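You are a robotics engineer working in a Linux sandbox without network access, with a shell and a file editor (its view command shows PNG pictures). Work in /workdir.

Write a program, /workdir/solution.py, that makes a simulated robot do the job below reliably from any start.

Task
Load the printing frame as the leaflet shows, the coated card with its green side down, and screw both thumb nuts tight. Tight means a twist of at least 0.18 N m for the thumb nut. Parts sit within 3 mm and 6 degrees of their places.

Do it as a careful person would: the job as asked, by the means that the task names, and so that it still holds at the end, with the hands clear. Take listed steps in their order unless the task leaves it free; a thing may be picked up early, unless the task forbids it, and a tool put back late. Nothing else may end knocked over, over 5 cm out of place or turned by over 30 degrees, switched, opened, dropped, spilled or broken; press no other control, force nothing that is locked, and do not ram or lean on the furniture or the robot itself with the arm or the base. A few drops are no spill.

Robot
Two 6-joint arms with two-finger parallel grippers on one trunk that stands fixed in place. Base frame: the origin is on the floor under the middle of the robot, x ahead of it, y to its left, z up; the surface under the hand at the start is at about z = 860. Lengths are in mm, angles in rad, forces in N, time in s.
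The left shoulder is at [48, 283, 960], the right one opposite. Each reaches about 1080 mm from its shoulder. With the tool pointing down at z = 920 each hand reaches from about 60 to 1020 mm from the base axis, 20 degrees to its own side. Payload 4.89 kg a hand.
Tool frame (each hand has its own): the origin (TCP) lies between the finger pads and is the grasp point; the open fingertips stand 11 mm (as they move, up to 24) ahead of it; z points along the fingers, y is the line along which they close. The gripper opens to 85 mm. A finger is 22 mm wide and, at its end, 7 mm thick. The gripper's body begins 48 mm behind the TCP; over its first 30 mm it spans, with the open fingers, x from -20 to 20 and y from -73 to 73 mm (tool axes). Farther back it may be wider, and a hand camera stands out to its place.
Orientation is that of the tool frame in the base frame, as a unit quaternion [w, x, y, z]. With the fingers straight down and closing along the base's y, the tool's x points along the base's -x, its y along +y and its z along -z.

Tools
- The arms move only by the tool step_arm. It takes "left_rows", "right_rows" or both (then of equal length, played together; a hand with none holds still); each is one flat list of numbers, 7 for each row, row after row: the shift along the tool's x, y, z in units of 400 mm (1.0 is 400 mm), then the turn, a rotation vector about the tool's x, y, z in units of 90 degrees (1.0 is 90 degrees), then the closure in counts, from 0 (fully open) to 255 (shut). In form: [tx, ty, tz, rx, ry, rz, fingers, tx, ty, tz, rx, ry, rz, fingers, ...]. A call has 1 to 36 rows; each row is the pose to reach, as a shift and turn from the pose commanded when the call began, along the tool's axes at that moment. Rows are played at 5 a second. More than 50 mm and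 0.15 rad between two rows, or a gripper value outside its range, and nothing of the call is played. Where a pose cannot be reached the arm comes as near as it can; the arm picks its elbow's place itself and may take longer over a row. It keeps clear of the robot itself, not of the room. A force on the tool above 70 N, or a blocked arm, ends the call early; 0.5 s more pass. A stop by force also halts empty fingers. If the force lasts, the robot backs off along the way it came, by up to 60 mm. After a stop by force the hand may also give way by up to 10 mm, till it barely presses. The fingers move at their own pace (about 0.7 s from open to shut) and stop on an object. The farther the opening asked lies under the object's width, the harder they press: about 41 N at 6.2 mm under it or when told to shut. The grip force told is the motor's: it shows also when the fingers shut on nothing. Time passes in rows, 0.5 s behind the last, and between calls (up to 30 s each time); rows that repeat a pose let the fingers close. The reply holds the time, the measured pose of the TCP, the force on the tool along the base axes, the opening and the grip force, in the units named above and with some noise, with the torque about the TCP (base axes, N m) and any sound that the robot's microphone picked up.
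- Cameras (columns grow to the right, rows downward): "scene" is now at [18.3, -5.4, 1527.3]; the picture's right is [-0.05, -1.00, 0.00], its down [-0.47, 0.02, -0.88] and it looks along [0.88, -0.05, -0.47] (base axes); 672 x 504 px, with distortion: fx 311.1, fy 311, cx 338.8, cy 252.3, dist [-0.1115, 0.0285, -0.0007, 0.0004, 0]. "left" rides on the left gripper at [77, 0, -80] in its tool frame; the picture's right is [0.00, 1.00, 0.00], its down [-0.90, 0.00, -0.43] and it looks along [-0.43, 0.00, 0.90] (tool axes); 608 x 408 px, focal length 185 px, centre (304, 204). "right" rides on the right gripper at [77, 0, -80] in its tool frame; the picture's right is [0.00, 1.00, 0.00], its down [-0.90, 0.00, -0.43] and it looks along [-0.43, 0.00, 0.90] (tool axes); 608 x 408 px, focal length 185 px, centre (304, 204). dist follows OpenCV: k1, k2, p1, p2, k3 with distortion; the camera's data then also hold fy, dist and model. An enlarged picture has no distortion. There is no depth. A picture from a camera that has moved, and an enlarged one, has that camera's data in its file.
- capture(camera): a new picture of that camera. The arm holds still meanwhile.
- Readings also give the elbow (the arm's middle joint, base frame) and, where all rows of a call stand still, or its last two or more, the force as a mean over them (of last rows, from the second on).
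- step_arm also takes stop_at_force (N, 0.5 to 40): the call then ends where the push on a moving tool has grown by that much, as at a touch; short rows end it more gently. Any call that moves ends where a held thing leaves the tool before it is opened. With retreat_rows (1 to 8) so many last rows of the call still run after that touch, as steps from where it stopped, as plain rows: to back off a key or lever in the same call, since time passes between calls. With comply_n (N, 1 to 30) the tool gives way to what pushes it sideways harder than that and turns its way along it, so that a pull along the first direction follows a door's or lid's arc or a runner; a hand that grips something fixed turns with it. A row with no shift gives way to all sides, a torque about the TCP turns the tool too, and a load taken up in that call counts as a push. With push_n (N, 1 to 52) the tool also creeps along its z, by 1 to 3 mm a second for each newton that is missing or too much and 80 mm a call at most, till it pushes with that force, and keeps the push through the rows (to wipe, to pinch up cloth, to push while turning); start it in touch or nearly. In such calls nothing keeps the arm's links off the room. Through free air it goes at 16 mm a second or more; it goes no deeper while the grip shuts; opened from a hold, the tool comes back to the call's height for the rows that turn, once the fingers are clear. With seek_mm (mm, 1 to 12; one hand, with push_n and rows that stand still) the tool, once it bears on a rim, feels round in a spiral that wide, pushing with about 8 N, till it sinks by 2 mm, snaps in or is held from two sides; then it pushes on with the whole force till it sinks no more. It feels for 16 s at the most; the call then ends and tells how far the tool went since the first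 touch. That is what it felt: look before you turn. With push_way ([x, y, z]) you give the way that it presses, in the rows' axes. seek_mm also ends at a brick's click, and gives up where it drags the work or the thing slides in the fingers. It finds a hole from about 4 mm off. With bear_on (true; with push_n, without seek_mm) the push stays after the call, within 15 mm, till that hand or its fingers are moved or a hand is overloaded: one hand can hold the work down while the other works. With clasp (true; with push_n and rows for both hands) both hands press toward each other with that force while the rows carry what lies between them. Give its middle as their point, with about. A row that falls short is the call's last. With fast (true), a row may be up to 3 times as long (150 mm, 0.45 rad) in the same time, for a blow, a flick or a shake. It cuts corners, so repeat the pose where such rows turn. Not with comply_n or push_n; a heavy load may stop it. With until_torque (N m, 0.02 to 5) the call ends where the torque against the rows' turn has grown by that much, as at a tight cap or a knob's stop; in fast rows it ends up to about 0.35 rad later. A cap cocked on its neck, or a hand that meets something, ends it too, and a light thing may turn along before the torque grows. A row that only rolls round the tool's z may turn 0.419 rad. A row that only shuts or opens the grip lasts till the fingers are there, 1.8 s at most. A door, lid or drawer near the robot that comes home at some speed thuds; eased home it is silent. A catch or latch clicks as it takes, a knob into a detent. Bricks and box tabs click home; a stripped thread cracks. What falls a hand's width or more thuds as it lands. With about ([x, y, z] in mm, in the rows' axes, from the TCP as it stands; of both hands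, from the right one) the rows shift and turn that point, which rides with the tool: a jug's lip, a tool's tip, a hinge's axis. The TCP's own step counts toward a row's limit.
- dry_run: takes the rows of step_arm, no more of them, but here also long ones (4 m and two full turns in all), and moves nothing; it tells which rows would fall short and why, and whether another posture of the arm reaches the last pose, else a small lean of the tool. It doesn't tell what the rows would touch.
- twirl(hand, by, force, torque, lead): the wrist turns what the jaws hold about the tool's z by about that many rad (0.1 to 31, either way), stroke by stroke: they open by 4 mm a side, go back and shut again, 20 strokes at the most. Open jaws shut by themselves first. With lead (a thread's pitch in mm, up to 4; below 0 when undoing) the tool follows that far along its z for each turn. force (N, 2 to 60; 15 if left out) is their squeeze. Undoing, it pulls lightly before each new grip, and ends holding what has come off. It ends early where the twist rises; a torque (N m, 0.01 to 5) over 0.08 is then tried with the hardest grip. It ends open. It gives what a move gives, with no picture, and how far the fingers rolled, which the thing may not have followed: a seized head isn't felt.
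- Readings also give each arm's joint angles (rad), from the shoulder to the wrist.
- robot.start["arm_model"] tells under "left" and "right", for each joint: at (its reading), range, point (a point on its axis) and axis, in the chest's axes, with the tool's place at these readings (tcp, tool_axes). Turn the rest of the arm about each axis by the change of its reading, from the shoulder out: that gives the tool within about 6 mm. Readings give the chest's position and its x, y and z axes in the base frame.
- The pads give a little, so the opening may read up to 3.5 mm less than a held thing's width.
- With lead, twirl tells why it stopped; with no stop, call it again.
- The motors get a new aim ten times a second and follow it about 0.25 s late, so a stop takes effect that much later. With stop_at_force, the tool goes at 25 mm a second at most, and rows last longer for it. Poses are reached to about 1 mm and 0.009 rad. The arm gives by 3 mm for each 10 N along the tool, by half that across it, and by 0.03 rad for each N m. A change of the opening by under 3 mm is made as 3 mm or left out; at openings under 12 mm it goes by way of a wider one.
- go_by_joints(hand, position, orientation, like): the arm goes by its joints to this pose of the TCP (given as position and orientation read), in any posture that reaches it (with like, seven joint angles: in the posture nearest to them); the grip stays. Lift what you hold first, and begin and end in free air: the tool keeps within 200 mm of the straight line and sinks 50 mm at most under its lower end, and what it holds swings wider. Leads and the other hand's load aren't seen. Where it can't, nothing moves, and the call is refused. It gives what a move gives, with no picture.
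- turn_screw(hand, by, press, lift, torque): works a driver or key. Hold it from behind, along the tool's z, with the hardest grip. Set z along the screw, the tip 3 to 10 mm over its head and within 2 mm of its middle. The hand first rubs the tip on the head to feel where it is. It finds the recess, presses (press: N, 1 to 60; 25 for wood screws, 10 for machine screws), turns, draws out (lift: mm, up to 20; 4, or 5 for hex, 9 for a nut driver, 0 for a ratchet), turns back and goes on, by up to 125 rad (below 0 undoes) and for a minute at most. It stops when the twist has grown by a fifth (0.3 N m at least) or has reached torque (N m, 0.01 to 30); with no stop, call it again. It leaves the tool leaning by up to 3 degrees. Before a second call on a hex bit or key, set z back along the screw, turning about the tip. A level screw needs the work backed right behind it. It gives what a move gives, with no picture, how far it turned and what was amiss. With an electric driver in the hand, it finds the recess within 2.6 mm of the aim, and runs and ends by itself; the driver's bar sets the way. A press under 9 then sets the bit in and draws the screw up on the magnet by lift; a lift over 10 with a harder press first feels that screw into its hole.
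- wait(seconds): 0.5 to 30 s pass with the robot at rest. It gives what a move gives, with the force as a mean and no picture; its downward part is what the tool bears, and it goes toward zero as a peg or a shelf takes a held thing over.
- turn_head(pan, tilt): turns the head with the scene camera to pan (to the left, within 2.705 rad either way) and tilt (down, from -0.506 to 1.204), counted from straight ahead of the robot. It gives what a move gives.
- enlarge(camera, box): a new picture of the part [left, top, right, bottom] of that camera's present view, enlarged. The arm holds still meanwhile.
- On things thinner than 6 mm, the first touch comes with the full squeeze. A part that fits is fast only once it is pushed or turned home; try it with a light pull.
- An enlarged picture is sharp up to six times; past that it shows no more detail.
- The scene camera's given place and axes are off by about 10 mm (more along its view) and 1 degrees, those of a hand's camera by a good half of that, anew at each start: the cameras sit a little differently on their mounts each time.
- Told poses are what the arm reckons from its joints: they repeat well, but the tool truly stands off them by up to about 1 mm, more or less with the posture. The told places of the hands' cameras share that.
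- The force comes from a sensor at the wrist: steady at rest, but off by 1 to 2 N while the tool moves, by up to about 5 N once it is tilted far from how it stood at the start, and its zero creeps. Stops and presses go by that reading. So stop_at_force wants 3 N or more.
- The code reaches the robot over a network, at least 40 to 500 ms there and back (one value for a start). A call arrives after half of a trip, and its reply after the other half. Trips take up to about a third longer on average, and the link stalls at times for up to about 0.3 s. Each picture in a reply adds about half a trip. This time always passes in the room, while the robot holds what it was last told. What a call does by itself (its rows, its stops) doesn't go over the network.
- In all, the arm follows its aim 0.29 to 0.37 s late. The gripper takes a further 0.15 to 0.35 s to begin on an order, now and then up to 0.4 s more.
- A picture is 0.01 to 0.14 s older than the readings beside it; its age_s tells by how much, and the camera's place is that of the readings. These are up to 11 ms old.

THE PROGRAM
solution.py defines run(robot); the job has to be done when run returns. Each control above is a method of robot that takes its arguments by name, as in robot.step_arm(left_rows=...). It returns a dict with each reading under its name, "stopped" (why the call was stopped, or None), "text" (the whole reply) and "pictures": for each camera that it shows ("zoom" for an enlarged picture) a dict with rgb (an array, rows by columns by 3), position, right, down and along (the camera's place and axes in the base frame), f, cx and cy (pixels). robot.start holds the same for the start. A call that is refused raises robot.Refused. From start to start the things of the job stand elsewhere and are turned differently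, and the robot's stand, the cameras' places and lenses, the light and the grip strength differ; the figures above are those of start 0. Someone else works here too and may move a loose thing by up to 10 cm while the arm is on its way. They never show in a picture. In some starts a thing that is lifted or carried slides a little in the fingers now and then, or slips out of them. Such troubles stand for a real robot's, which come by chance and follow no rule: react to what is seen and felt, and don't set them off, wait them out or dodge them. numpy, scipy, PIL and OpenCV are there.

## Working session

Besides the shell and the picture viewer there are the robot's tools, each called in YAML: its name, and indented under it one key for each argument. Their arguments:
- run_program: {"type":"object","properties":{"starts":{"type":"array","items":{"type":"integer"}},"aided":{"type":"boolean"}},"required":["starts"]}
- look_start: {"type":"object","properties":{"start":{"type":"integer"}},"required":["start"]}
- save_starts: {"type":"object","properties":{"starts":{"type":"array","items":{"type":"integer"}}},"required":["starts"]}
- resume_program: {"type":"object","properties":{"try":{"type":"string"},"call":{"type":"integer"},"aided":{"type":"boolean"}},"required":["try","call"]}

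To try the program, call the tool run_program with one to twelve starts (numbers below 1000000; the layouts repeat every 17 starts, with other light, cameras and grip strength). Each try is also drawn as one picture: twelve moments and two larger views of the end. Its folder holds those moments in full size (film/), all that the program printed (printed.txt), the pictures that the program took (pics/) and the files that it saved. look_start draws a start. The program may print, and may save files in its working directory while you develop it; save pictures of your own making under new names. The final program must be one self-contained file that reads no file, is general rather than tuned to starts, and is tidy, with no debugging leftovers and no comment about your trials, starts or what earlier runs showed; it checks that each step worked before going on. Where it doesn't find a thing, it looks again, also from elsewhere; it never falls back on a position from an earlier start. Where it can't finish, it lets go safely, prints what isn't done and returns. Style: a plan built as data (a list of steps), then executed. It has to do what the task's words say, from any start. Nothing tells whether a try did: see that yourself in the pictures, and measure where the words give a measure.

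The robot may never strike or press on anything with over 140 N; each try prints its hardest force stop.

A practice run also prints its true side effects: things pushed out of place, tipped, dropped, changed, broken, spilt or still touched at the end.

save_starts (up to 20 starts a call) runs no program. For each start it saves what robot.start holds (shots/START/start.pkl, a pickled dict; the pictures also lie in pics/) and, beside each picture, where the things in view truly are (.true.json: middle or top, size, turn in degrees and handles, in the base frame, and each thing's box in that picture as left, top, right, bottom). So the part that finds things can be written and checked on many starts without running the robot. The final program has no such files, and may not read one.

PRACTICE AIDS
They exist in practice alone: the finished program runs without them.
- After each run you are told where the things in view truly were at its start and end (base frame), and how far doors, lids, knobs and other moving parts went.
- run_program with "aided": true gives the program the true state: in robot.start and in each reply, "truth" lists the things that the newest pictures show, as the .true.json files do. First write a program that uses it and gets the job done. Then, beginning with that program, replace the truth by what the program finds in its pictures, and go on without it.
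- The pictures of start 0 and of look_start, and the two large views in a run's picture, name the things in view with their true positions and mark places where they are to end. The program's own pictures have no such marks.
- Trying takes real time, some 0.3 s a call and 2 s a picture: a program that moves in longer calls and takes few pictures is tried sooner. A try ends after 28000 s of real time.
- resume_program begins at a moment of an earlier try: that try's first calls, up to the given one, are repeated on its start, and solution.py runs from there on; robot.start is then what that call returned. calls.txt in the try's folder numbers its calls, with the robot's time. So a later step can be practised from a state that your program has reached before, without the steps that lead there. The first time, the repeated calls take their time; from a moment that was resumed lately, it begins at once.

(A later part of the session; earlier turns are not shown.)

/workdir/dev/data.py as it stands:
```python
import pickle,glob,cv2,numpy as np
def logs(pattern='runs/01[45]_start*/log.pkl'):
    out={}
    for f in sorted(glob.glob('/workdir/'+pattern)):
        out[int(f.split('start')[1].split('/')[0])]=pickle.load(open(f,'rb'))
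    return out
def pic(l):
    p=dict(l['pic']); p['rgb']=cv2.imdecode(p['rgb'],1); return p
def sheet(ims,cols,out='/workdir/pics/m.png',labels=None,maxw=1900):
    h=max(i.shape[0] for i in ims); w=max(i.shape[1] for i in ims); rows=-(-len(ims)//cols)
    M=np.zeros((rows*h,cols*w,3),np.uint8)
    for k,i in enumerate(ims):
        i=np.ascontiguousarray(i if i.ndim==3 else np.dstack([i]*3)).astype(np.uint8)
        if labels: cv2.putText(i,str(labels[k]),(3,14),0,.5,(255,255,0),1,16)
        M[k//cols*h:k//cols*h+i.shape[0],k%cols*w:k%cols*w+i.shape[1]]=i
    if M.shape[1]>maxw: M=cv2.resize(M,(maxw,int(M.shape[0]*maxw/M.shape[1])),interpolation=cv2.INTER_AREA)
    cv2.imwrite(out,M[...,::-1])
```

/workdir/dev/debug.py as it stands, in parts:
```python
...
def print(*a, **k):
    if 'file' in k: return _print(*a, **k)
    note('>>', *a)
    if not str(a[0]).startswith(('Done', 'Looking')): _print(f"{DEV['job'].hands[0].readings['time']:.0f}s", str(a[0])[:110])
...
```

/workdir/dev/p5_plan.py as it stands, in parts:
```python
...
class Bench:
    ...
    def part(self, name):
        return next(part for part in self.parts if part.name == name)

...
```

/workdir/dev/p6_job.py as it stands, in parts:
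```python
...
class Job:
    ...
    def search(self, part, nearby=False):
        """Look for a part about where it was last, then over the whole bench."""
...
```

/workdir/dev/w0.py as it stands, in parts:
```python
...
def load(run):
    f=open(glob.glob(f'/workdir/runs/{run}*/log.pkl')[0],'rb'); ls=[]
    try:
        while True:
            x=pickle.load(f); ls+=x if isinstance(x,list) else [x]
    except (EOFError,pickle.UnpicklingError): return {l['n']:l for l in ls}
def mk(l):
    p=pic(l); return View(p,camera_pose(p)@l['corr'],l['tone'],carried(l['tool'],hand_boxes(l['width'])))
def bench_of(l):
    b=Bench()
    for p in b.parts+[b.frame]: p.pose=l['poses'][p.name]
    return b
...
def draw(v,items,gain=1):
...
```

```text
start 1008: the program ran to its end; ended at 937 s after 516 calls; force stops 0; side effects: none; picture: runs/027_start1008/film.png
truly, at the start (base frame, mm): glass pane middle [835.0, 275.0, 879.0], turned -90.0 degrees; fern negative middle [730.0, 160.0, 879.0], turned -90.0 degrees; coated card middle [730.0, 275.0, 879.0], turned -90.0 degrees; felt pad middle [730.0, -235.0, 879.0], turned -90.0 degrees; pressure back middle [730.0, -115.0, 881.0], turned -90.0 degrees; pressure bar middle [840.0, -140.0, 880.0], turned -90.0 degrees; thumb nut middle [826.0, -273.0, 875.0], turned 86.0 degrees; thumb nut middle [915.0, -112.0, 867.0], turned 105.0 degrees
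truly, at the end (base frame, mm): glass pane middle [824.0, 30.0, 873.0], turned -91.0 degrees; fern negative middle [825.0, 30.0, 876.0], turned -90.0 degrees; coated card middle [825.0, 30.0, 878.0], turned 90.0 degrees; felt pad middle [825.0, 30.0, 881.0], turned -90.0 degrees; pressure back middle [825.0, 30.0, 886.0], turned -91.0 degrees; pressure bar middle [825.0, 30.0, 891.0], turned -91.0 degrees; thumb nut middle [825.0, 86.0, 906.0], turned -139.0 degrees; thumb nut middle [825.0, -26.0, 906.0], turned 105.0 degrees; blue fern tea towel middle [561.0, -664.0, 880.0], its own corners [[445.0, -751.0, 863.0], [589.0, -709.0, 861.0], [690.0, -633.0, 874.0], [495.0, -630.0, 861.0]], 30% lying open; yellow t-shirt middle [742.0, 470.0, 892.0], its own corners (two of the hem, then the upper outer ends) [[686.0, 432.0, 861.0], [726.0, 453.0, 861.0], [822.0, 422.0, 865.0], [703.0, 561.0, 861.0]], the middle of its top edge [818.0, 517.0, 869.0], 23% lying open; paint rag middle [756.0, -408.0, 861.0], its own corners [[836.0, -480.0, 861.0], [828.0, -332.0, 863.0], [681.0, -338.0, 863.0], [689.0, -485.0, 862.0]], 100% lying open
truly, parts that move: ultrasonic run key slides from 0 (shut) to 4 (open) mm: -0 at the start, -0 to -0 on the way, -0 at the end; painting bench top left drawer slides from 0 (shut) to 601 (open) mm: 0 at the start, 0 to 0 on the way, 0 at the end; painting bench top right drawer slides from 0 (shut) to 601 (open) mm: 0 at the start, 0 to 0 on the way, 0 at the end; painting bench bottom right drawer slides from 0 (shut) to 601 (open) mm: 0 at the start, 0 to 0 on the way, 0 at the end; painting bench bottom left drawer slides from 0 (shut) to 601 (open) mm: 0 at the start, 0 to 0 on the way, 0 at the end
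101s Setback: the left hand did not arrive: the held thing left the tool (injected).
170s Setback: the left hand did not arrive: the held thing left the tool (injected).
268s Setback: the left hand did not arrive: the held thing left the tool (injected).
373s Setback: the right hand did not arrive: the held thing left the tool (injected).
444s Setback: the right hand did not arrive: the held thing left the tool (injected).
583s Setback: the pressure back does not go into its place.
662s Setback: the right hand did not arrive: the held thing left the tool (injected).
758s Setback: the right hand did not arrive: the held thing left the tool (injected).
872s Setback: the right hand did not arrive: the held thing left the tool (injected).
end 937.0 calls 516 cpu 156

start 1009: the program ran to its end; ended at 1092 s after 523 calls; force stops 0; side effects: none; picture: runs/027_start1009/film.png
truly, at the start (base frame, mm): glass pane middle [835.0, 275.0, 879.0], turned -90.0 degrees; fern negative middle [730.0, 160.0, 879.0], turned -90.0 degrees; coated card middle [730.0, 275.0, 879.0], turned -90.0 degrees; felt pad middle [730.0, -235.0, 879.0], turned -90.0 degrees; pressure back middle [730.0, -115.0, 881.0], turned -90.0 degrees; pressure bar middle [840.0, -140.0, 880.0], turned -90.0 degrees; thumb nut middle [892.0, -288.0, 875.0], turned -83.0 degrees; thumb nut middle [880.0, -223.0, 875.0], turned -14.0 degrees; printing frame parts board middle [780.0, 20.0, 869.0], turned -90.0 degrees; yellow t-shirt middle [742.0, 470.0, 892.0], its own corners (two of the hem, then the upper outer ends) [[686.0, 432.0, 861.0], [726.0, 453.0, 861.0], [822.0, 422.0, 865.0], [703.0, 561.0, 861.0]], the middle of its top edge [818.0, 517.0, 869.0], 23%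 lying open; printing frame middle [825.0, 30.0, 887.0], turned -90.0 degrees
truly, at the end (base frame, mm): glass pane middle [826.0, 30.0, 873.0], turned -90.0 degrees; fern negative middle [826.0, 29.0, 876.0], turned -91.0 degrees; coated card middle [826.0, 29.0, 878.0], turned -90.0 degrees; felt pad middle [826.0, 29.0, 881.0], turned -90.0 degrees; pressure back middle [826.0, 29.0, 886.0], turned -90.0 degrees; pressure bar middle [826.0, 29.0, 891.0], turned -90.0 degrees; thumb nut middle [826.0, -27.0, 906.0], turned -87.0 degrees; thumb nut middle [826.0, 85.0, 906.0], turned -20.0 degrees; blue fern tea towel middle [561.0, -664.0, 880.0], its own corners [[445.0, -751.0, 863.0], [589.0, -709.0, 861.0], [690.0, -633.0, 874.0], [495.0, -630.0, 861.0]], 30% lying open; yellow t-shirt middle [742.0, 470.0, 892.0], its own corners (two of the hem, then the upper outer ends) [[686.0, 432.0, 861.0], [726.0, 453.0, 861.0], [822.0, 422.0, 865.0], [703.0, 561.0, 861.0]], the middle of its top edge [818.0, 517.0, 869.0], 23% lying open; paint rag middle [756.0, -408.0, 861.0], its own corners [[836.0, -480.0, 861.0], [828.0, -332.0, 863.0], [681.0, -338.0, 863.0], [689.0, -485.0, 862.0]], 100% lying open
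truly, parts that move: painting bench top left drawer slides from 0 (shut) to 601 (open) mm: 0 at the start, 0 to 0 on the way, 0 at the end; ultrasonic run key slides from 0 (shut) to 4 (open) mm: -0 at the start, -0 to -0 on the way, -0 at the end; painting bench top right drawer slides from 0 (shut) to 601 (open) mm: 0 at the start, 0 to 0 on the way, 0 at the end; painting bench bottom right drawer slides from 0 (shut) to 601 (open) mm: 0 at the start, 0 to 0 on the way, 0 at the end; painting bench bottom left drawer slides from 0 (shut) to 601 (open) mm: 0 at the start, 0 to 0 on the way, 0 at the end
125s Setback: the left hand did not arrive: the held thing left the tool (injected).
220s Setback: the left hand did not arrive: the held thing left the tool (injected).
310s Setback: the left hand did not arrive: the held thing left the tool (injected).
432s Setback: the right hand did not arrive: the held thing left the tool (injected).
558s Setback: the felt pad does not go into its place.
631s Setback: the right hand did not arrive: the held thing left the tool (injected).
727s Setback: the right hand did not arrive: the held thing left the tool (injected).
835s Setback: the right hand did not arrive: the held thing left the tool (injected).
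1008s Setback: the right hand did not arrive: the held thing left the tool (injected).
end 1091.3 calls 523 cpu 158

start 1011: the program ran to its end; ended at 1500 s after 862 calls; force stops 0; side effects: cf felt is still touched; picture: runs/027_start1011/film.png
truly, at the start (base frame, mm): glass pane middle [885.0, 325.0, 879.0], turned -90.0 degrees; fern negative middle [780.0, 210.0, 879.0], turned -90.0 degrees; coated card middle [780.0, 325.0, 879.0], turned -90.0 degrees; felt pad middle [780.0, -185.0, 879.0], turned -90.0 degrees; pressure back middle [780.0, -65.0, 881.0], turned -90.0 degrees; pressure bar middle [890.0, -90.0, 880.0], turned -90.0 degrees; thumb nut middle [778.0, 45.0, 875.0], turned -144.0 degrees; thumb nut middle [697.0, -141.0, 873.0], turned 96.0 degrees; yellow t-shirt middle [792.0, 520.0, 892.0], its own corners (two of the hem, then the upper outer ends) [[736.0, 482.0, 861.0], [776.0, 503.0, 861.0], [872.0, 472.0, 865.0], [753.0, 611.0, 861.0]], the middle of its top edge [868.0, 567.0, 869.0], 23% lying open
truly, at the end (base frame, mm): glass pane middle [875.0, 80.0, 873.0], turned -90.0 degrees; fern negative middle [875.0, 80.0, 876.0], turned -90.0 degrees; coated card middle [875.0, 80.0, 878.0], turned -90.0 degrees; felt pad middle [778.0, -183.0, 880.0], turned -91.0 degrees; pressure back middle [780.0, -65.0, 881.0], turned -90.0 degrees; pressure bar middle [890.0, -90.0, 880.0], turned -90.0 degrees; thumb nut middle [778.0, 45.0, 875.0], turned -144.0 degrees; thumb nut middle [697.0, -141.0, 873.0], turned 96.0 degrees; painting bench top right drawer middle [827.0, -230.0, 730.0], slid to 0.0 (shut 0.0, open 601.0); paint rag middle [806.0, -358.0, 861.0], its own corners [[886.0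, -430.0, 861.0], [878.0, -282.0, 863.0], [731.0, -288.0, 863.0], [739.0, -435.0, 862.0]], 100% lying open; printing frame parts board middle [830.0, 70.0, 869.0], turned -90.0 degrees; rinsing jar middle [1040.0, -220.0, 910.0], turned 90.0 degrees; printing frame middle [875.0, 80.0, 887.0], turned -90.0 degrees; painting bench bottom right drawer middle [827.0, -230.0, 612.0], slid to 0.0 (shut 0.0, open 601.0); glass muller middle [880.0, -500.0, 910.0], turned 90.0 degrees; brush pot middle [1190.0, -220.0, 920.0], turned 90.0 degrees
truly, parts that move: painting bench top left drawer slides from 0 (shut) to 601 (open) mm: 0 at the start, 0 to 0 on the way, 0 at the end; ultrasonic run key slides from 0 (shut) to 4 (open) mm: -0 at the start, -0 to -0 on the way, -0 at the end; painting bench top right drawer slides from 0 (shut) to 601 (open) mm: 0 at the start, 0 to 0 on the way, 0 at the end; painting bench bottom right drawer slides from 0 (shut) to 601 (open) mm: 0 at the start, 0 to 0 on the way, 0 at the end; painting bench bottom left drawer slides from 0 (shut) to 601 (open) mm: 0 at the start, 0 to 0 on the way, 0 at the end
98s Setback: the left hand did not arrive: the held thing left the tool (injected).
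166s Setback: the left hand did not arrive: the held thing left the tool (injected).
243s Setback: the left hand did not arrive: the held thing left the tool (injected).
344s Setback: the right hand did not arrive: the held thing left the tool (injected).
494s Setback: the felt pad is still not in its place.
645s Setback: the felt pad is still not in its place.
807s Setback: the felt pad is still not in its place.
966s Setback: the felt pad is still not in its place.
1122s Setback: the felt pad is still not in its place.
1278s Setback: the felt pad is still not in its place.
1437s Setback: the felt pad is still not in its place.
DEV TIME LIMIT
end 1500.4 calls 863 cpu 471

start 1012: the program ran to its end; ended at 974 s after 485 calls; force stops 0; side effects: none; picture: runs/027_start1012/film.png
truly, at the start (base frame, mm): glass pane middle [835.0, 175.0, 879.0], turned -90.0 degrees; fern negative middle [730.0, 60.0, 879.0], turned -90.0 degrees; coated card middle [730.0, 175.0, 879.0], turned -90.0 degrees; felt pad middle [730.0, -335.0, 879.0], turned -90.0 degrees; pressure back middle [730.0, -215.0, 881.0], turned -90.0 degrees; pressure bar middle [840.0, -240.0, 880.0], turned -90.0 degrees; thumb nut middle [743.0, -93.0, 875.0], turned -2.0 degrees; thumb nut middle [887.0, -194.0, 875.0], turned -84.0 degrees; yellow t-shirt middle [741.0, 370.0, 892.0], its own corners (two of the hem, then the upper outer ends) [[686.0, 332.0, 861.0], [725.0, 354.0, 861.0], [822.0, 322.0, 865.0], [703.0, 461.0, 861.0]], the middle of its top edge [818.0, 417.0, 869.0], 23% lying open; paint rag middle [757.0, -507.0, 861.0], its own corners [[837.0, -579.0, 861.0], [828.0, -432.0, 863.0], [681.0, -437.0, 863.0], [690.0, -585.0, 862.0]], 100% lying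 open; airbrush colour cup middle [880.0, 310.0, 876.0], turned 90.0 degrees; printing frame parts board middle [780.0, -80.0, 869.0], turned -90.0 degrees; airbrush colour cup middle [880.0, 370.0, 876.0], turned 90.0 degrees; printing frame middle [825.0, -70.0, 887.0], turned -90.0 degrees; separated paint bottle middle [880.0, 480.0, 908.0], turned 90.0 degrees
truly, at the end (base frame, mm): glass pane middle [824.0, -70.0, 873.0], turned -90.0 degrees; fern negative middle [824.0, -70.0, 876.0], turned -90.0 degrees; coated card middle [825.0, -70.0, 878.0], turned -90.0 degrees; felt pad middle [825.0, -70.0, 881.0], turned -90.0 degrees; pressure back middle [824.0, -70.0, 886.0], turned -90.0 degrees; pressure bar middle [824.0, -70.0, 891.0], turned -90.0 degrees; thumb nut middle [824.0, -14.0, 906.0], turned -31.0 degrees; thumb nut middle [824.0, -126.0, 906.0], turned -75.0 degrees; yellow t-shirt middle [741.0, 370.0, 892.0], its own corners (two of the hem, then the upper outer ends) [[686.0, 332.0, 861.0], [725.0, 354.0, 861.0], [822.0, 322.0, 865.0], [703.0, 461.0, 861.0]], the middle of its top edge [818.0, 417.0, 869.0], 23% lying open; paint rag middle [757.0, -507.0, 861.0], its own corners [[837.0, -579.0, 861.0], [828.0, -432.0, 863.0], [681.0, -437.0, 863.0], [690.0, -585.0, 862.0]], 100% lying open
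truly, parts that move: ultrasonic run key slides from 0 (shut) to 4 (open) mm: -0 at the start, -0 to -0 on the way, -0 at the end; painting bench top left drawer slides from 0 (shut) to 601 (open) mm: 0 at the start, 0 to 0 on the way, 0 at the end; painting bench top right drawer slides from 0 (shut) to 601 (open) mm: 0 at the start, 0 to 0 on the way, 0 at the end; painting bench bottom right drawer slides from 0 (shut) to 601 (open) mm: 0 at the start, 0 to 0 on the way, 0 at the end; painting bench bottom left drawer slides from 0 (shut) to 601 (open) mm: 0 at the start, 0 to 0 on the way, 0 at the end
118s Setback: the left hand did not arrive: the held thing left the tool (injected).
220s Setback: the right hand did not arrive: the held thing left the tool (injected).
312s Setback: the left hand did not arrive: the held thing left the tool (injected).
420s Setback: the right hand did not arrive: the held thing left the tool (injected).
495s Setback: the right hand did not arrive: the held thing left the tool (injected).
618s Setback: the right hand did not arrive: the held thing left the tool (injected).
716s Setback: the right hand did not arrive: the held thing left the tool (injected).
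834s Setback: the right hand did not arrive: the held thing left the tool (injected).
end 973.7 calls 485 cpu 199

start 1016: the program ran to its end; ended at 430 s after 150 calls; force stops 0; side effects: none; picture: runs/027_start1016/film.png
truly, at the start (base frame, mm): glass pane middle [885.0, 225.0, 879.0], turned -90.0 degrees; fern negative middle [780.0, 110.0, 879.0], turned -90.0 degrees; coated card middle [780.0, 225.0, 879.0], turned -90.0 degrees; felt pad middle [780.0, -285.0, 879.0], turned -90.0 degrees; pressure back middle [780.0, -165.0, 881.0], turned -90.0 degrees; pressure bar middle [890.0, -190.0, 880.0], turned -90.0 degrees; thumb nut middle [835.0, -263.0, 875.0], turned -6.0 degrees; thumb nut middle [844.0, -313.0, 875.0], turned 34.0 degrees; yellow t-shirt middle [792.0, 420.0, 892.0], its own corners (two of the hem, then the upper outer ends) [[736.0, 382.0, 861.0], [776.0, 403.0, 861.0], [872.0, 372.0, 865.0], [753.0, 511.0, 861.0]], the middle of its top edge [868.0, 467.0, 869.0], 23% lying open
truly, at the end (base frame, mm): glass pane middle [875.0, -20.0, 873.0], turned -90.0 degrees; fern negative middle [812.0, 52.0, 880.0], turned -115.0 degrees; coated card middle [780.0, 225.0, 879.0], turned -90.0 degrees; felt pad middle [780.0, -285.0, 879.0], turned -90.0 degrees; pressure back middle [780.0, -165.0, 881.0], turned -90.0 degrees; pressure bar middle [890.0, -190.0, 880.0], turned -90.0 degrees; thumb nut middle [835.0, -263.0, 875.0], turned -6.0 degrees; thumb nut middle [844.0, -313.0, 875.0], turned 34.0 degrees; yellow t-shirt middle [792.0, 420.0, 892.0], its own corners (two of the hem, then the upper outer ends) [[736.0, 382.0, 861.0], [776.0, 403.0, 861.0], [872.0, 372.0, 865.0], [753.0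, 511.0, 861.0]], the middle of its top edge [868.0, 467.0, 869.0], 23% lying open; blue fern tea towel middle [611.0, -714.0, 880.0], its own corners [[495.0, -801.0, 863.0], [639.0, -759.0, 861.0], [740.0, -683.0, 874.0], [545.0, -680.0, 861.0]], 30% lying open
truly, parts that move: painting bench top left drawer slides from 0 (shut) to 601 (open) mm: 0 at the start, 0 to 0 on the way, 0 at the end; ultrasonic run key slides from 0 (shut) to 4 (open) mm: -0 at the start, -0 to -0 on the way, -0 at the end; painting bench top right drawer slides from 0 (shut) to 601 (open) mm: 0 at the start, 0 to 0 on the way, 0 at the end; painting bench bottom right drawer slides from 0 (shut) to 601 (open) mm: 0 at the start, 0 to 0 on the way, 0 at the end; painting bench bottom left drawer slides from 0 (shut) to 601 (open) mm: 0 at the start, 0 to 0 on the way, 0 at the end
127s Setback: the left hand did not arrive: the held thing left the tool (injected).
224s Setback: the left hand did not arrive: the held thing left the tool (injected).
230s Setback: the negative is hemmed in.
248s Setback: the negative is hemmed in.
265s Setback: the negative is hemmed in.
283s Setback: the negative is hemmed in.
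301s Setback: the negative is hemmed in.
318s Setback: the negative is hemmed in.
336s Setback: the negative is hemmed in.
355s Setback: the negative is hemmed in.
373s Setback: the negative is hemmed in.
391s Setback: the negative is hemmed in.
409s Setback: the negative is hemmed in.
429s Not done: lay in the negative; lay in the coated card, green side down; lay in the felt pad; lay in the pressu
end 429.2 calls 150 cpu 183

start 1017: the program ran to its end; ended at 964 s after 438 calls; force stops 0; side effects: none; picture: runs/027_start1017/film.png
truly, at the start (base frame, mm): glass pane middle [835.0, 225.0, 879.0], turned -90.0 degrees; fern negative middle [730.0, 110.0, 879.0], turned -90.0 degrees; coated card middle [730.0, 225.0, 879.0], turned -90.0 degrees; felt pad middle [730.0, -285.0, 879.0], turned -90.0 degrees; pressure back middle [730.0, -165.0, 881.0], turned -90.0 degrees; pressure bar middle [840.0, -190.0, 880.0], turned -90.0 degrees; thumb nut middle [870.0, -351.0, 868.0], turned -180.0 degrees; thumb nut middle [892.0, -218.0, 875.0], turned -81.0 degrees; yellow t-shirt middle [742.0, 420.0, 892.0], its own corners (two of the hem, then the upper outer ends) [[686.0, 382.0, 861.0], [726.0, 403.0, 861.0], [822.0, 372.0, 865.0], [703.0, 511.0, 861.0]], the middle of its top edge [818.0, 467.0, 869.0], 23% lying open; printing frame parts board middle [780.0, -30.0, 869.0], turned -90.0 degrees
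truly, at the end (base frame, mm): glass pane middle [825.0, -21.0, 873.0], turned -91.0 degrees; fern negative middle [825.0, -20.0, 876.0], turned -91.0 degrees; coated card middle [825.0, -20.0, 878.0], turned 90.0 degrees; felt pad middle [825.0, -20.0, 881.0], turned -90.0 degrees; pressure back middle [825.0, -20.0, 886.0], turned -90.0 degrees; pressure bar middle [825.0, -20.0, 891.0], turned -90.0 degrees; thumb nut middle [826.0, 36.0, 906.0], turned -168.0 degrees; thumb nut middle [825.0, -76.0, 906.0], turned 150.0 degrees; yellow t-shirt middle [742.0, 420.0, 892.0], its own corners (two of the hem, then the upper outer ends) [[686.0, 382.0, 861.0], [726.0, 403.0, 861.0], [822.0, 372.0, 865.0], [703.0, 511.0, 861.0]], the middle of its top edge [818.0, 467.0, 869.0], 23% lying open; paint rag middle [756.0, -458.0, 861.0], its own corners [[836.0, -530.0, 861.0], [828.0, -382.0, 863.0], [681.0, -388.0, 863.0], [689.0, -535.0, 862.0]], 100% lying open; blue fern tea towel middle [561.0, -714.0, 880.0], its own corners [[445.0, -801.0, 863.0], [589.0, -759.0, 861.0], [690.0, -683.0, 874.0], [495.0, -680.0, 861.0]], 30% lying open
truly, parts that move: ultrasonic run key slides from 0 (shut) to 4 (open) mm: -0 at the start, -0 to -0 on the way, -0 at the end; painting bench top left drawer slides from 0 (shut) to 601 (open) mm: 0 at the start, 0 to 0 on the way, 0 at the end; painting bench top right drawer slides from 0 (shut) to 601 (open) mm: 0 at the start, 0 to 0 on the way, 0 at the end; painting bench bottom right drawer slides from 0 (shut) to 601 (open) mm: 0 at the start, 0 to 0 on the way, 0 at the end; painting bench bottom left drawer slides from 0 (shut) to 601 (open) mm: 0 at the start, 0 to 0 on the way, 0 at the end
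123s Setback: the left hand did not arrive: the held thing left the tool (injected).
262s Setback: the right hand did not arrive: the held thing left the tool (injected).
304s Setback: the left hand did not arrive: the held thing left the tool (injected).
495s Setback: the right hand did not arrive: the held thing left the tool (injected).
575s Setback: the right hand did not arrive: the held thing left the tool (injected).
659s Setback: the right hand did not arrive: the held thing left the tool (injected).
702s Setback: the right hand did not arrive: the held thing left the tool (injected).
814s Setback: the right hand did not arrive: the held thing left the tool (injected).
end 964.0 calls 438 cpu 208

start 10: the program ran to its end; ended at 1509 s after 842 calls; force stops 0; side effects: none; picture: runs/027_start10/film.png
truly, at the start (base frame, mm): glass pane middle [885.0, 275.0, 879.0], turned -90.0 degrees; fern negative middle [780.0, 160.0, 879.0], turned -90.0 degrees; coated card middle [780.0, 275.0, 879.0], turned -90.0 degrees; felt pad middle [780.0, -235.0, 879.0], turned -90.0 degrees; pressure back middle [780.0, -115.0, 881.0], turned -90.0 degrees; pressure bar middle [890.0, -140.0, 880.0], turned -90.0 degrees; thumb nut middle [786.0, -27.0, 875.0], turned 57.0 degrees; thumb nut middle [940.0, -111.0, 875.0], turned 84.0 degrees
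truly, at the end (base frame, mm): glass pane middle [875.0, 30.0, 873.0], turned -90.0 degrees; fern negative middle [875.0, 30.0, 876.0], turned -90.0 degrees; coated card middle [875.0, 30.0, 878.0], turned -90.0 degrees; felt pad middle [774.0, -234.0, 879.0], turned -90.0 degrees; pressure back middle [780.0, -115.0, 881.0], turned -90.0 degrees; pressure bar middle [890.0, -140.0, 880.0], turned -90.0 degrees; thumb nut middle [786.0, -27.0, 875.0], turned 57.0 degrees; thumb nut middle [940.0, -111.0, 875.0], turned 84.0 degrees; paint rag middle [806.0, -408.0, 861.0], its own corners [[886.0, -480.0, 861.0], [878.0, -332.0, 863.0], [731.0, -338.0, 863.0], [739.0, -485.0, 862.0]], 100% lying open; painting bench top right drawer middle [827.0, -280.0, 730.0], slid to 0.0 (shut 0.0, open 601.0); printing frame parts board middle [830.0, 20.0, 869.0], turned -90.0 degrees; rinsing jar middle [1040.0, -270.0, 910.0], turned 90.0 degrees; printing frame middle [875.0, 31.0, 887.0], turned -90.0 degrees; painting bench bottom right drawer middle [827.0, -280.0, 612.0], slid to 0.0 (shut 0.0, open 601.0); glass muller middle [880.0, -550.0, 910.0], turned 90.0 degrees; printing frame leaflet middle [1117.0, 9.0, 993.0], turned -98.0 degrees
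truly, parts that move: painting bench top left drawer slides from 0 (shut) to 601 (open) mm: 0 at the start, 0 to 0 on the way, 0 at the end; ultrasonic run key slides from 0 (shut) to 4 (open) mm: -0 at the start, -0 to -0 on the way, -0 at the end; painting bench top right drawer slides from 0 (shut) to 601 (open) mm: 0 at the start, 0 to 0 on the way, 0 at the end; painting bench bottom right drawer slides from 0 (shut) to 601 (open) mm: 0 at the start, 0 to 0 on the way, 0 at the end; painting bench bottom left drawer slides from 0 (shut) to 601 (open) mm: 0 at the start, 0 to 0 on the way, 0 at the end
385s Setback: the felt pad is still not in its place.
545s Setback: the felt pad is still not in its place.
714s Setback: the felt pad is still not in its place.
876s Setback: the felt pad is still not in its place.
1043s Setback: the felt pad is still not in its place.
1200s Setback: the felt pad is still not in its place.
1365s Setback: the felt pad is still not in its place.
DEV TIME LIMIT
end 1508.9 calls 843 cpu 422

start 32: the program ran to its end; ended at 1025 s after 517 calls; force stops 0; side effects: none; picture: runs/027_start32/film.png
truly, at the start (base frame, mm): glass pane middle [835.0, 175.0, 879.0], turned -90.0 degrees; fern negative middle [730.0, 60.0, 879.0], turned -90.0 degrees; coated card middle [730.0, 175.0, 879.0], turned -90.0 degrees; felt pad middle [730.0, -335.0, 879.0], turned -90.0 degrees; pressure back middle [730.0, -215.0, 881.0], turned -90.0 degrees; pressure bar middle [840.0, -240.0, 880.0], turned -90.0 degrees; thumb nut middle [913.0, -225.0, 873.0], turned -90.0 degrees; thumb nut middle [889.0, -404.0, 873.0], turned -179.0 degrees; printing frame parts board middle [780.0, -80.0, 869.0], turned -90.0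 degrees; printing frame middle [825.0, -70.0, 888.0], turned -90.0 degrees; yellow t-shirt middle [742.0, 370.0, 892.0], its own corners (two of the hem, then the upper outer ends) [[686.0, 332.0, 861.0], [726.0, 353.0, 861.0], [822.0, 322.0, 865.0], [703.0, 461.0, 861.0]], the middle of its top edge [818.0, 417.0, 869.0], 23% lying open; paint rag middle [756.0, -508.0, 861.0], its own corners [[836.0, -580.0, 861.0], [828.0, -432.0, 863.0], [681.0, -438.0, 863.0], [689.0, -585.0, 862.0]], 100% lying open
truly, at the end (base frame, mm): glass pane middle [825.0, -70.0, 873.0], turned -90.0 degrees; fern negative middle [825.0, -70.0, 876.0], turned -90.0 degrees; coated card middle [825.0, -70.0, 878.0], turned -90.0 degrees; felt pad middle [824.0, -70.0, 881.0], turned -90.0 degrees; pressure back middle [824.0, -70.0, 885.0], turned -90.0 degrees; pressure bar middle [824.0, -70.0, 890.0], turned -90.0 degrees; thumb nut middle [825.0, -14.0, 899.0], turned 163.0 degrees; thumb nut middle [825.0, -126.0, 899.0], turned -115.0 degrees; yellow t-shirt middle [742.0, 370.0, 892.0], its own corners (two of the hem, then the upper outer ends) [[686.0, 332.0, 861.0], [726.0, 353.0, 861.0], [822.0, 322.0, 865.0], [703.0, 461.0, 861.0]], the middle of its top edge [818.0, 417.0, 869.0], 23% lying open; paint rag middle [756.0, -508.0, 861.0], its own corners [[836.0, -580.0, 861.0], [828.0, -432.0, 863.0], [681.0, -438.0, 863.0], [689.0, -585.0, 862.0]], 100% lying open
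truly, parts that move: painting bench top left drawer slides from 0 (shut) to 601 (open) mm: 0 at the start, 0 to 0 on the way, 0 at the end; ultrasonic run key slides from 0 (shut) to 4 (open) mm: -0 at the start, -0 to -0 on the way, -0 at the end; painting bench bottom left drawer slides from 0 (shut) to 601 (open) mm: 0 at the start, 0 to 0 on the way, 0 at the end; painting bench top right drawer slides from 0 (shut) to 601 (open) mm: 0 at the start, 0 to 0 on the way, 0 at the end; painting bench bottom right drawer slides from 0 (shut) to 601 (open) mm: 0 at the start, 0 to 0 on the way, 0 at the end
end 1024.5 calls 517 cpu 106

start 16: the program ran to its end; ended at 1183 s after 568 calls; force stops 0; side effects: none; picture: runs/027_start16/film.png
truly, at the start (base frame, mm): glass pane middle [835.0, 175.0, 879.0], turned -90.0 degrees; fern negative middle [730.0, 60.0, 879.0], turned -90.0 degrees; coated card middle [730.0, 175.0, 879.0], turned -90.0 degrees; felt pad middle [730.0, -335.0, 879.0], turned -90.0 degrees; pressure back middle [730.0, -215.0, 881.0], turned -90.0 degrees; pressure bar middle [840.0, -240.0, 880.0], turned -90.0 degrees; thumb nut middle [888.0, -358.0, 875.0], turned -9.0 degrees; thumb nut middle [885.0, -433.0, 867.0], turned 18.0 degrees; yellow t-shirt middle [742.0, 370.0, 892.0], its own corners (two of the hem, then the upper outer ends) [[686.0, 332.0, 861.0], [726.0, 353.0, 861.0], [822.0, 322.0, 865.0], [703.0, 461.0, 861.0]], the middle of its top edge [818.0, 417.0, 869.0], 23% lying open
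truly, at the end (base frame, mm): glass pane middle [825.0, -70.0, 873.0], turned -90.0 degrees; fern negative middle [826.0, -70.0, 876.0], turned -90.0 degrees; coated card middle [825.0, -70.0, 878.0], turned -90.0 degrees; felt pad middle [826.0, -70.0, 881.0], turned -90.0 degrees; pressure back middle [825.0, -70.0, 885.0], turned -90.0 degrees; pressure bar middle [824.0, -69.0, 890.0], turned -90.0 degrees; thumb nut middle [825.0, -126.0, 899.0], turned -5.0 degrees; thumb nut middle [826.0, -14.0, 899.0], turned 39.0 degrees; yellow t-shirt middle [742.0, 370.0, 892.0], its own corners (two of the hem, then the upper outer ends) [[686.0, 332.0, 861.0], [726.0, 353.0, 861.0], [822.0, 322.0, 865.0], [703.0, 461.0, 861.0]], the middle of its top edge [818.0, 417.0, 869.0], 23% lying open; paint rag middle [756.0, -508.0, 861.0], its own corners [[836.0, -580.0, 861.0], [828.0, -432.0, 863.0], [681.0, -438.0, 863.0], [689.0, -585.0, 862.0]], 100% lying open
truly, parts that move: ultrasonic run key slides from 0 (shut) to 4 (open) mm: -0 at the start, -0 to -0 on the way, -0 at the end; painting bench top left drawer slides from 0 (shut) to 601 (open) mm: 0 at the start, 0 to 0 on the way, 0 at the end; painting bench top right drawer slides from 0 (shut) to 601 (open) mm: 0 at the start, 0 to 0 on the way, 0 at the end; painting bench bottom right drawer slides from 0 (shut) to 601 (open) mm: 0 at the start, 0 to 0 on the way, 0 at the end; painting bench bottom left drawer slides from 0 (shut) to 601 (open) mm: 0 at the start, 0 to 0 on the way, 0 at the end
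361s Setback: the felt pad does not go into its place.
389s Setback: the fingers missed the felt pad.
end 1183.0 calls 568 cpu 104
```

```bash
cd /workdir/runs; for d in 027*; do echo "$d $(grep -c INJECTED $d/dev.txt) drops; $(grep '== ' $d/dev.txt | grep -v INJ | tail -1); $(tail -1 $d/printed.txt)"; done
```

```text
027_start10 0 drops; 1368.2 #768 == lay in the felt pad; end 1508.9 calls 843 cpu 422
027_start1003 7 drops; 1367.4 #694 == set the first nut on a stud; end 1501.3 calls 729 cpu 352
027_start1004 4 drops; 1497.6 #846 == lay in the felt pad; end 1509.6 calls 850 cpu 446
027_start1005 4 drops; 1381.5 #768 == lay in the felt pad; end 1501.0 calls 834 cpu 433
027_start1008 8 drops;  931.5 #515 == take the hands clear; end 937.0 calls 516 cpu 156
027_start1009 8 drops; 1084.8 #522 == take the hands clear; end 1091.3 calls 523 cpu 158
027_start1011 4 drops; 1439.6 #828 == lay in the felt pad; end 1500.4 calls 863 cpu 471
027_start1012 8 drops;  968.2 #484 == take the hands clear; end 973.7 calls 485 cpu 199
027_start1016 2 drops;  407.2 #144 == lay in the negative; end 429.2 calls 150 cpu 183
027_start1017 8 drops;  958.3 #437 == take the hands clear; end 964.0 calls 438 cpu 208
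027_start16 0 drops; 1177.5 #567 == take the hands clear; end 1183.0 calls 568 cpu 104
027_start32 0 drops; 1019.5 #516 == take the hands clear; end 1024.5 calls 517 cpu 106
```

```bash
cd /workdir/runs; sed -n '/== lay in the felt/,$p' 027_start10/dev.txt | head -12 | cut -c1-150; echo; sed -n '/== lay in the felt/,/== lay in the pressure/p' 027_start16/dev.txt | cut -c1-130 | awk 'NR<16 || NR>26' | head -34; grep -h "goal seat" 019_start1/dev.txt | sed -n 8,10p; sed -n '/== lay in the felt/,$p' 019_start1/dev.txt | grep -E "grip|feel|goal" | head -8 | cut -c1-130
```

```text
 233.9 #124 == lay in the felt pad
 238.2 #126   r sees felt pad [ 779.8 -233.2  878.3] yaw -0.2 tilt 0.2 | err [-0.2  1.8 -0.7] yaw 0 tilt 0 [1.0, 1.0]
 238.2 #126 grip right off [ 0.  0. -3.] toolz [ -0.  -0. -10.] cam [ 0. 10. -0.] (5.3s)
 245.9 #128   r sees felt pad [ 779.9 -233.1  878.3] yaw -0.1 tilt 0.1 | err [-0.1  1.9 -0.7] yaw 0 tilt 0 [1.0, 1.0]
 250.6 #130   feel False left [-0.3  0.1  0. ] F [-0.3 -0.2  0.8]
 253.2 #132   grasped 55.9 14.0 short by [ 0.   0.3 -0.3]
 253.2 #132   goal rest [ 773.4 -232.3  876.6] -0 hold [-0.3  0.  16.6]
 255.0 #134   r sees felt pad [ 774.5 -231.5  923.9] yaw -0.1 tilt 1.0 | err [ 0.5  2.5 -1.1] yaw 0 tilt 1 [0.9, 0.89]
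 255.0 #134   goal rest [ 773.4 -232.3  876.6] -0 hold [ 0.6  0.7 16.4]
 257.2 #136   r sees felt pad [ 773.2 -233.8  883.8] yaw -0.0 tilt 0.7 | err [ 0.2  1.2 -1.2] yaw 0 tilt 1 [1.0, 1.0]
 257.2 #136   goal rest [ 773.4 -232.3  876.6] -0 hold [-0.2  0.7 16.4]
 261.6 #139   feel True left [-0.1 -0.4  3.4] F [0.6 0.5 0.9]

 264.9 #126 == lay in the felt pad
 269.7 #128   r sees felt pad [ 730.7 -336.4  879.7] yaw -0.1 tilt 0.2 | err [ 0.7 -1.4  0.7] yaw 0 tilt 0 [1.0, 1.0]
 269.7 #128 grip right off [ 0.  0. -3.] toolz [ -0.  -0. -10.] cam [ 0. 10. -0.] (0.8s)
 273.2 #130   r sees felt pad [ 730.7 -336.3  879.8] yaw -0.1 tilt 0.3 | err [ 0.7 -1.3  0.8] yaw 0 tilt 0 [1.0, 1.0]
 278.1 #132   feel False left [-0.4 -0.1  0.2] F [ 0.2 -0.4  0.1]
 280.8 #134   grasped 55.9 9.0 short by [-0.3 -0.  -0.2]
 280.8 #134   goal seat [825.1 -71.7 880.3] 0 hold [ 0.1  0.  16.7]
 284.5 #136   r sees felt pad [825.5 -71.5 924.8] yaw 0.2 tilt 0.2 | err [ 0.5 -1.5  0.8] yaw 0 tilt 1 [1.0, 1.0]
 284.5 #137   r sees frame [825.5 -71.9 885.5] yaw 0.0 tilt 0.0 | err [ 0.5 -1.9 -1.5] yaw 0 tilt 0 [0.89]
 284.5 #137   goal seat [825.5 -71.9 881. ] 0 hold [-0.5  0.9 16.5]
 287.3 #139   r sees felt pad [825.2 -71.4 894. ] yaw 0.1 tilt 0.3 | err [ 1.2 -1.4  0. ] yaw 0 tilt 1 [1.0, 1.0]
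 287.3 #140   r sees frame [825.6 -71.8 885.4] yaw -0.0 tilt 0.0 | err [ 0.6 -1.8 -1.6] yaw 0 tilt 0 [0.88]
 287.3 #140   goal seat [825.6 -71.8 880.9] -0 hold [-0.2  0.8 16.8]
 294.9 #145   feel True left [-0.1 -0.3  8.3] F [ 0.9 -0.2 -0.8]
 299.1 #148   feel True left [ 0.2 -0.3  7.2] F [ 0.8 -0.4  0.4]
 355.9 #190   feel True left [-0.2  0.7  9.2] F [ 0.9  0.9 -0.2]
 359.9 #193   feel True left [0.  0.4 8.6] F [ 0.6  0.1 -1.3]
 361.2 #194 >> Setback: the felt pad does not go into its place.
 362.7 #195   feel True left [ 0.1  0.3 43.2] F [ 1.1 -0.3 -0.5]
 365.9 #197 == lay in the felt pad
 368.1 #199   r sees frame [824.8 -72.3 884.7] yaw -0.3 tilt 0.0 | err [-0.2 -1.3 -2.3] yaw 0 tilt 0 [0.79]
 368.1 #200   r sees felt pad [826.6 -72.5 886. ] yaw -0.3 tilt 1.5 | err [ 0.6 -1.5  2. ] yaw 0 tilt 6 [0.97, 0.98]
 368.1 #200 grip right off [ 0.  0. -3.] toolz [  0.3   0.  -10. ] cam [ -0.1 -10.   -0. ] (0.6s)
 377.1 #203   r sees frame [825.2 -72.2 886.1] yaw -0.4 tilt 0.0 | err [ 0.2 -1.2 -0.9] yaw 0 tilt 0 [0.88]
 377.1 #204   r sees felt pad [826.9 -72.4 885.3] yaw 0.2 tilt 1.4 | err [ 0.9 -1.4  1.3] yaw 0 tilt 6 [0.92, 0.92]
 377.1 #204 grip right off [ 0.  0. -3.] toolz [  0.    0.2 -10. ] cam [  0.  -10.   -0.2] (2.0s)
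 385.4 #207   feel True left [0.4 0.  3. ] F [ 0.5  0.3 -1.4]
 388.6 #209   grasp FAILED the fingers missed the felt pad
 388.6 #209   pick_up FAILED the fingers missed the felt pad
 388.6 #209 >> Setback: the fingers missed the felt pad.
 391.7 #211 == lay in the felt pad
 399.2 #214   r sees frame [824.7 -72.5 884.9] yaw 0.0 tilt 0.0 | err [ 0.7 -1.5 -2.1] yaw 0 tilt 0 [0.75]
 399.2 #215   r sees felt pad [825.4 -72.3 881.7] yaw 0.1 tilt 0.9 | err [ 0.4 -1.3  0.7] yaw 0 tilt 0 [0.99, 0.87]
 399.2 #215 >> Done: lay in the felt pad.
 222.9 #125   goal seat [876.   29.1 875.9] 0 hold [-3.1  0.7 20.9]
 226.1 #128   goal seat [875.8  28.8 877.8] 0 hold [-3.2  0.9 21. ]
 292.9 #165   goal seat [876.2  28.7 879.6] 0 hold [ 0.1  0.  18. ]
 245.1 #140 grip right off [ 0.   0.  -0.9] toolz [ 0.   4.1 -9.1] cam [-0.   9.1  4.1] (1.2s)
 254.4 #145   feel False left [-0.5 -0.8 -0.1] F [-0.5  0.9  1.9]
 257.2 #147   goal rest [778.4 154.8 877.6] 0 hold [ 1.3  0.  19.1]
 261.8 #149   goal rest [778.4 154.8 877.6] 0 hold [ 1.7  0.8 18.4]
 264.4 #151   goal rest [778.4 154.8 877.6] 0 hold [ 1.4  1.2 18.4]
 267.9 #153   feel True left [-0.1  0.1  3.6] F [-0.8  0.4  2.4]
 282.1 #159 grip left off [ 0.   0.  -1.9] toolz [ 0.  -2.1 -9.8] cam [ 0.  -9.8  2.1] (0.8s)
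 290.1 #163   feel False left [-0.4 -0.1  0.4] F [-0.1 -0.4  0.3]
```

```bash
cd /workdir/runs; for d in 16 1009 1008 1003; do echo "-- $d"; grep -B24 -m1 "does not go into" 027_start$d/dev.txt | awk '/feel/{printf "%s ", $0; next} /sees|goal/{print substr($0,14,110)}' | sed -E 's/ *[0-9.]+ #[0-9]+ +feel (T|F)[a-z]+ left \[[^]]* ([-0-9.]+) ?\] F \[[^]]*\]/ \1\2/g' | tail -4; echo; done; for d in 027_start*; do echo -n "${d:9}: "; awk '/goal seat/{s=1} /goal (rest|other)/{s=0} /feel/&&s{sub(/.*left \[/,""); sub(/\].*/,""); n=split($0,a," "); printf "%s ", a[n]; s=0}' $d/dev.txt; echo; done
```

```text
-- 16
 r sees felt pad [825.2 -71.4 894. ] yaw 0.1 tilt 0.3 | err [ 1.2 -1.4  0. ] yaw 0 tilt 1 [1.0, 1.0]
 r sees frame [825.6 -71.8 885.4] yaw -0.0 tilt 0.0 | err [ 0.6 -1.8 -1.6] yaw 0 tilt 0 [0.88]
 goal seat [825.6 -71.8 880.9] -0 hold [-0.2  0.8 16.8]
 T8.3 T7.2 T7.3 T7. T7.2 T9.7 T9.4 T7.4 T7.3 T7.8 T7.5 T8.1 T7.3 T9.2 T8.6 
-- 1009
 r sees felt pad [826.2  28.6 893.6] yaw -0.0 tilt 0.2 | err [ 1.2 -0.4 -0.4] yaw 0 tilt 0 [0.9, 0.97]
 r sees frame [825.5  29.3 885.2] yaw 0.3 tilt 0.0 | err [ 0.5 -0.7 -1.8] yaw 0 tilt 0 [0.79]
 goal seat [825.5  29.3 880.7] 0 hold [ 0.2 -0.9 16.6]
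 T7. T6.9 T7.5 T7.5 T7.3 T7.4 T6.9 T7.8 T8.2 T8.1 T7.4 T7.8 T8.2 T8.9 T8.6 
-- 1008
 l sees pressure back [825.8  29.  895.7] yaw 0.4 tilt 0.3 | err [-0.2 -1.   0.7] yaw 0 tilt 1 [0.8, 1.0]
 l sees frame [825.7  28.6 885.2] yaw 0.5 tilt 0.0 | err [ 0.7 -1.4 -1.8] yaw 0 tilt 0 [0.85]
 goal seat [825.7  28.6 885.2] 0 hold [20.5  0.2 17.9]
 T4.3 T4.5 T4.4 T4.3 T4.4 T5.2 T5.6 T5.5 T5.3 T4.4 T4.2 T4.4 T5.3 T5.3 T4.8 
-- 1003
 r sees pressure back [877.8 -19.6 894.7] yaw -0.2 tilt 0.7 | err [1.8 2.4 1.7] yaw -1 tilt 3 [0.96, 0.89]
 r sees frame [877.7 -19.  885.4] yaw -0.2 tilt 0.0 | err [ 1.7  1.  -1.6] yaw 0 tilt 0 [0.8]
 goal seat [877.7 -19.  885.4] -0 hold [ 0.7  1.3 20.4]
 T5.9 T8.1 T8.1 T7.7 T8. T7.9 T7.9 T9.2 T7.6 T5.8 T8.3 T8.3 T7.8 T7.9 T9.3 
10: 9.3 6.7 10.8 
1003: 0.7 8.6 0. 13.4 1.6 2.3 2.2 -0.6 3. 5.9 0.1 2.6 1.8 1.6 2.5 1.6 2.2 0.2 3.5 7.7 
1004: -0.2 7.3 0.8 4.8 3.2 
1005: 1.5 4.7 0.1 -0.7 -0. 4.2 5.8 
1008: 2.1 5. 0.4 14.7 2.4 0.1 3.1 -0.1 4.3 1.8 1.7 2.7 -0.2 9.9 -0.5 2.9 
1009: 0.5 7.2 -0.1 5.2 2.8 0.1 7. 3.2 0.5 2.3 0.2 4. -0.1 10.6 0.2 1.3 
1011: 0.3 7.5 1. 2.3 4.3 
1012: 0.7 8.1 0. 3.9 2.1 0.3 8.8 -0.5 2.4 1.8 -0.2 3.1 1.4 10.1 1.8 0.8 
1016: 0.6 8.1 
1017: 0.3 4.1 -0.1 3.6 0.6 1.6 -0.3 3.4 -0. 1.3 1.2 0.2 0.8 
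16: 5.4 10.8 3.2 8.3 1.3 1.3 2.9 2.8 1.5 
32: 7.6 13.3 4.1 3. 1.3 4.2 8.7 3.2 
```

```bash
cd /workdir/dev; cat > w9.py <<'E'
from w0 import *
L=load('027_start16'); ims=[]
for n in (140,200):
    l=L[n]; b=bench_of(L[min(k for k in L if k>n)])
    if n==140: b=bench_of(l)
    ims.append(draw(mk(l),[(b.frame,b.frame.pose),(b.part('felt pad'),b.part('felt pad').pose)]))
    print([(t['name'],t['centre'],t.get('size'),t['yaw'],t['tilt']) for t in l['truth'] if t['name'] in('felt pad','printing frame','coated card')])
sheet(ims,2)
E
python w9.py
```

```text
[('coated card', [825.0, -70.0, 878.0], [84.0, 56.0, 3.0], -90.0, 180), ('felt pad', [824.0, -70.0, 894.0], [84.0, 56.0, 3.0], -90.0, 1), ('printing frame', [825.0, -70.0, 887.0], [140.0, 92.0, 39.0], -90.0, 0)]
[('coated card', [825.0, -71.0, 878.0], [84.0, 56.0, 3.0], -90.0, 180), ('felt pad', [826.0, -71.0, 884.0], [84.0, 56.0, 3.0], -90.0, 6), ('printing frame', [825.0, -71.0, 887.0], [140.0, 92.0, 39.0], -90.0, 0)]
```

View /workdir/pics/m.png

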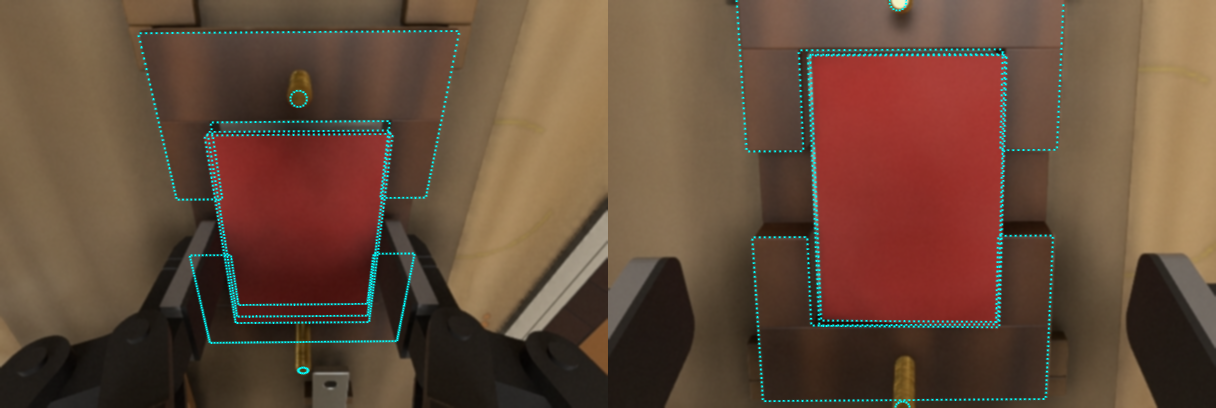

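```bash
cd /workdir/dev; cat > w10.py <<'E'
import glob,re,sys,collections
res=collections.defaultdict(list)
for f in sorted(sum([glob.glob(f'/workdir/runs/{r}*/dev.txt') for r in sys.argv[1:]],[])):
    cur=None; hand=''; g=''
    for l in open(f):
        m=re.search(r'(\w) sees (?!frame)(.*?) \[',l)
        if m: hand,name=m.groups()
        m=re.search(r'grasped (\S+) (\S+)',l)
        if m: g=m.group(2)
        if 'goal seat' in l: cur=[]; continue
        if cur is not None and 'feel' in l: cur.append(re.search(r'left \[(.*?)\]',l).group(1).split()[-1]); continue
        if cur: res[name.replace('first ','').replace('second ','')].append(f"{f.split('start')[1].split('/')[0]}{hand}:{'/'.join(cur[:4])}{'+' if len(cur)>4 else ''}")
        cur=None
for k,v in res.items(): print(k,' '.join(v))
E
python w10.py 019 027; cd ../runs; sed -n '/== lay in the felt/,/does not go/p' 027_start1009/dev.txt | grep -E "grasped|grip" | tail -2 | cut -c1-120; sed -n 141,146p 027_start16/calls.txt
```

```text
glass pane 1l:4.9 105l:6.6 109l:6.5 11l:8.6 2l:6.4 3l:6.6 4l:6.2 7l:7.5 10l:9.3 1003l:8.6 1004l:7.3 1005l:4.7 1008l:5. 1009l:7.2 1011l:7.5 1012l:8.1 1016l:8.1 1017r:4.1 16l:5.4 32l:7.6
negative 1l:13./12.7/13.2/12.6+ 105l:4.2 109l:4.4 11l:12./9.1 2l:4.8 3l:5. 4l:5.2 7l:5.1 10l:6.7 1003l:13.4/12.1/14.8/14.4+ 1004l:4.8 1005l:4.2 1008l:14.7/14.6/11.9/9.5 1009l:5.2 1011l:2.3 1012r:3.9 16r:10.8 32r:13.3/10.1
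coated card 1r:2.3 109r:3.9 11r:4.9 2r:10.6/4.7 3r:3.2 4r:4.2 7l:10.7/11.4/2.7 10r:10.8/6.2 1003l:1.6 1004r:3.2 1005r:5.8 1008r:2.4 1009r:2.8 1011r:4.3 1012r:2.1 1017r:3.6 16r:3.2 32r:4.1
felt pad 1l:2.5 109r:2.6 11r:2.5 2l:3.2 3r:2.5 4r:2.7 7r:7.4/7.8/6.5 1003r:2.2 1008r:3.1 1009r:7./6.9/7.5/7.5+ 1009r:3.2 1012r:8.8/2.6 1017r:1.6 16r:8.3/7.2/7.3/7.+ 32r:3.
pressure back 1r:2.6 109r:2. 109r:1.7 109r:1.7 109r:1.6 109r:1.9 109r:1.6 109r:2.1 109r:2.6 109r:4.1/4./3. 109r:2. 11r:2.9 2l:2.5 3r:1.7 4r:0.8 7l:3.9/3.6 1003r:3. 1003r:5.9/8.1/8.1/7.7+ 1003r:2.6 1003r:1.8 1003r:1.6 1003r:2.5 1003r:1.6 1003r:2.2 1008l:4.3/4.5/4.4/4.3+ 1008l:1.8 1009r:2.3 1012r:2.4 1012r:1.8 1017r:3.4 16r:1.3 16r:1.3 32r:1.3
pressure bar 1r:6.4 109r:5.7 11r:3.3 2r:7.7 3r:4.1 4r:4.1 7r:3.2 1003r:3.5 1008r:2.7 1009r:4. 1012r:3.1 16r:2.9 32r:4.2
nut 1r:9.5/9.6/2.3 1r:1.4 109r:2.3 109r:1.7 11r:9.1/7.6/7./5.7 11r:2.3 11r:2.6 2r:9.5/10.5/10.5/9.6+ 2r:1.8 3r:3.4 3r:1.7 4r:1.4 4r:1.3 7r:9.3/9.1/9.2/1.5 1008r:9.9/10.4/10.9/10.5+ 1008r:2.9 1009r:10.6/10.4/10.4/10.5+ 1009r:1.3 1012r:10.1/11./10.3/2.7 1012r:0.8 1017r:1.2 1017r:0.8 16r:2.8 16r:1.5 32r:8.7/9.5/8.7/1.1 32r:3.2
1033.8 #499 grip right off [ 0.9 -0.2 -5.4] toolz [ 1.6 -0.3 -9.9] cam [-9.5  2.6 -1.6] (5.3s)
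1055.1 #505   grasped 26.0 28.7 short by [-0.1  0.1  0.4]
141 289.6 s step_arm
142 290.9 s step_arm
143 292.2 s step_arm
144 293.4 s step_arm
145 294.9 s step_arm
146 296.1 s step_arm
```

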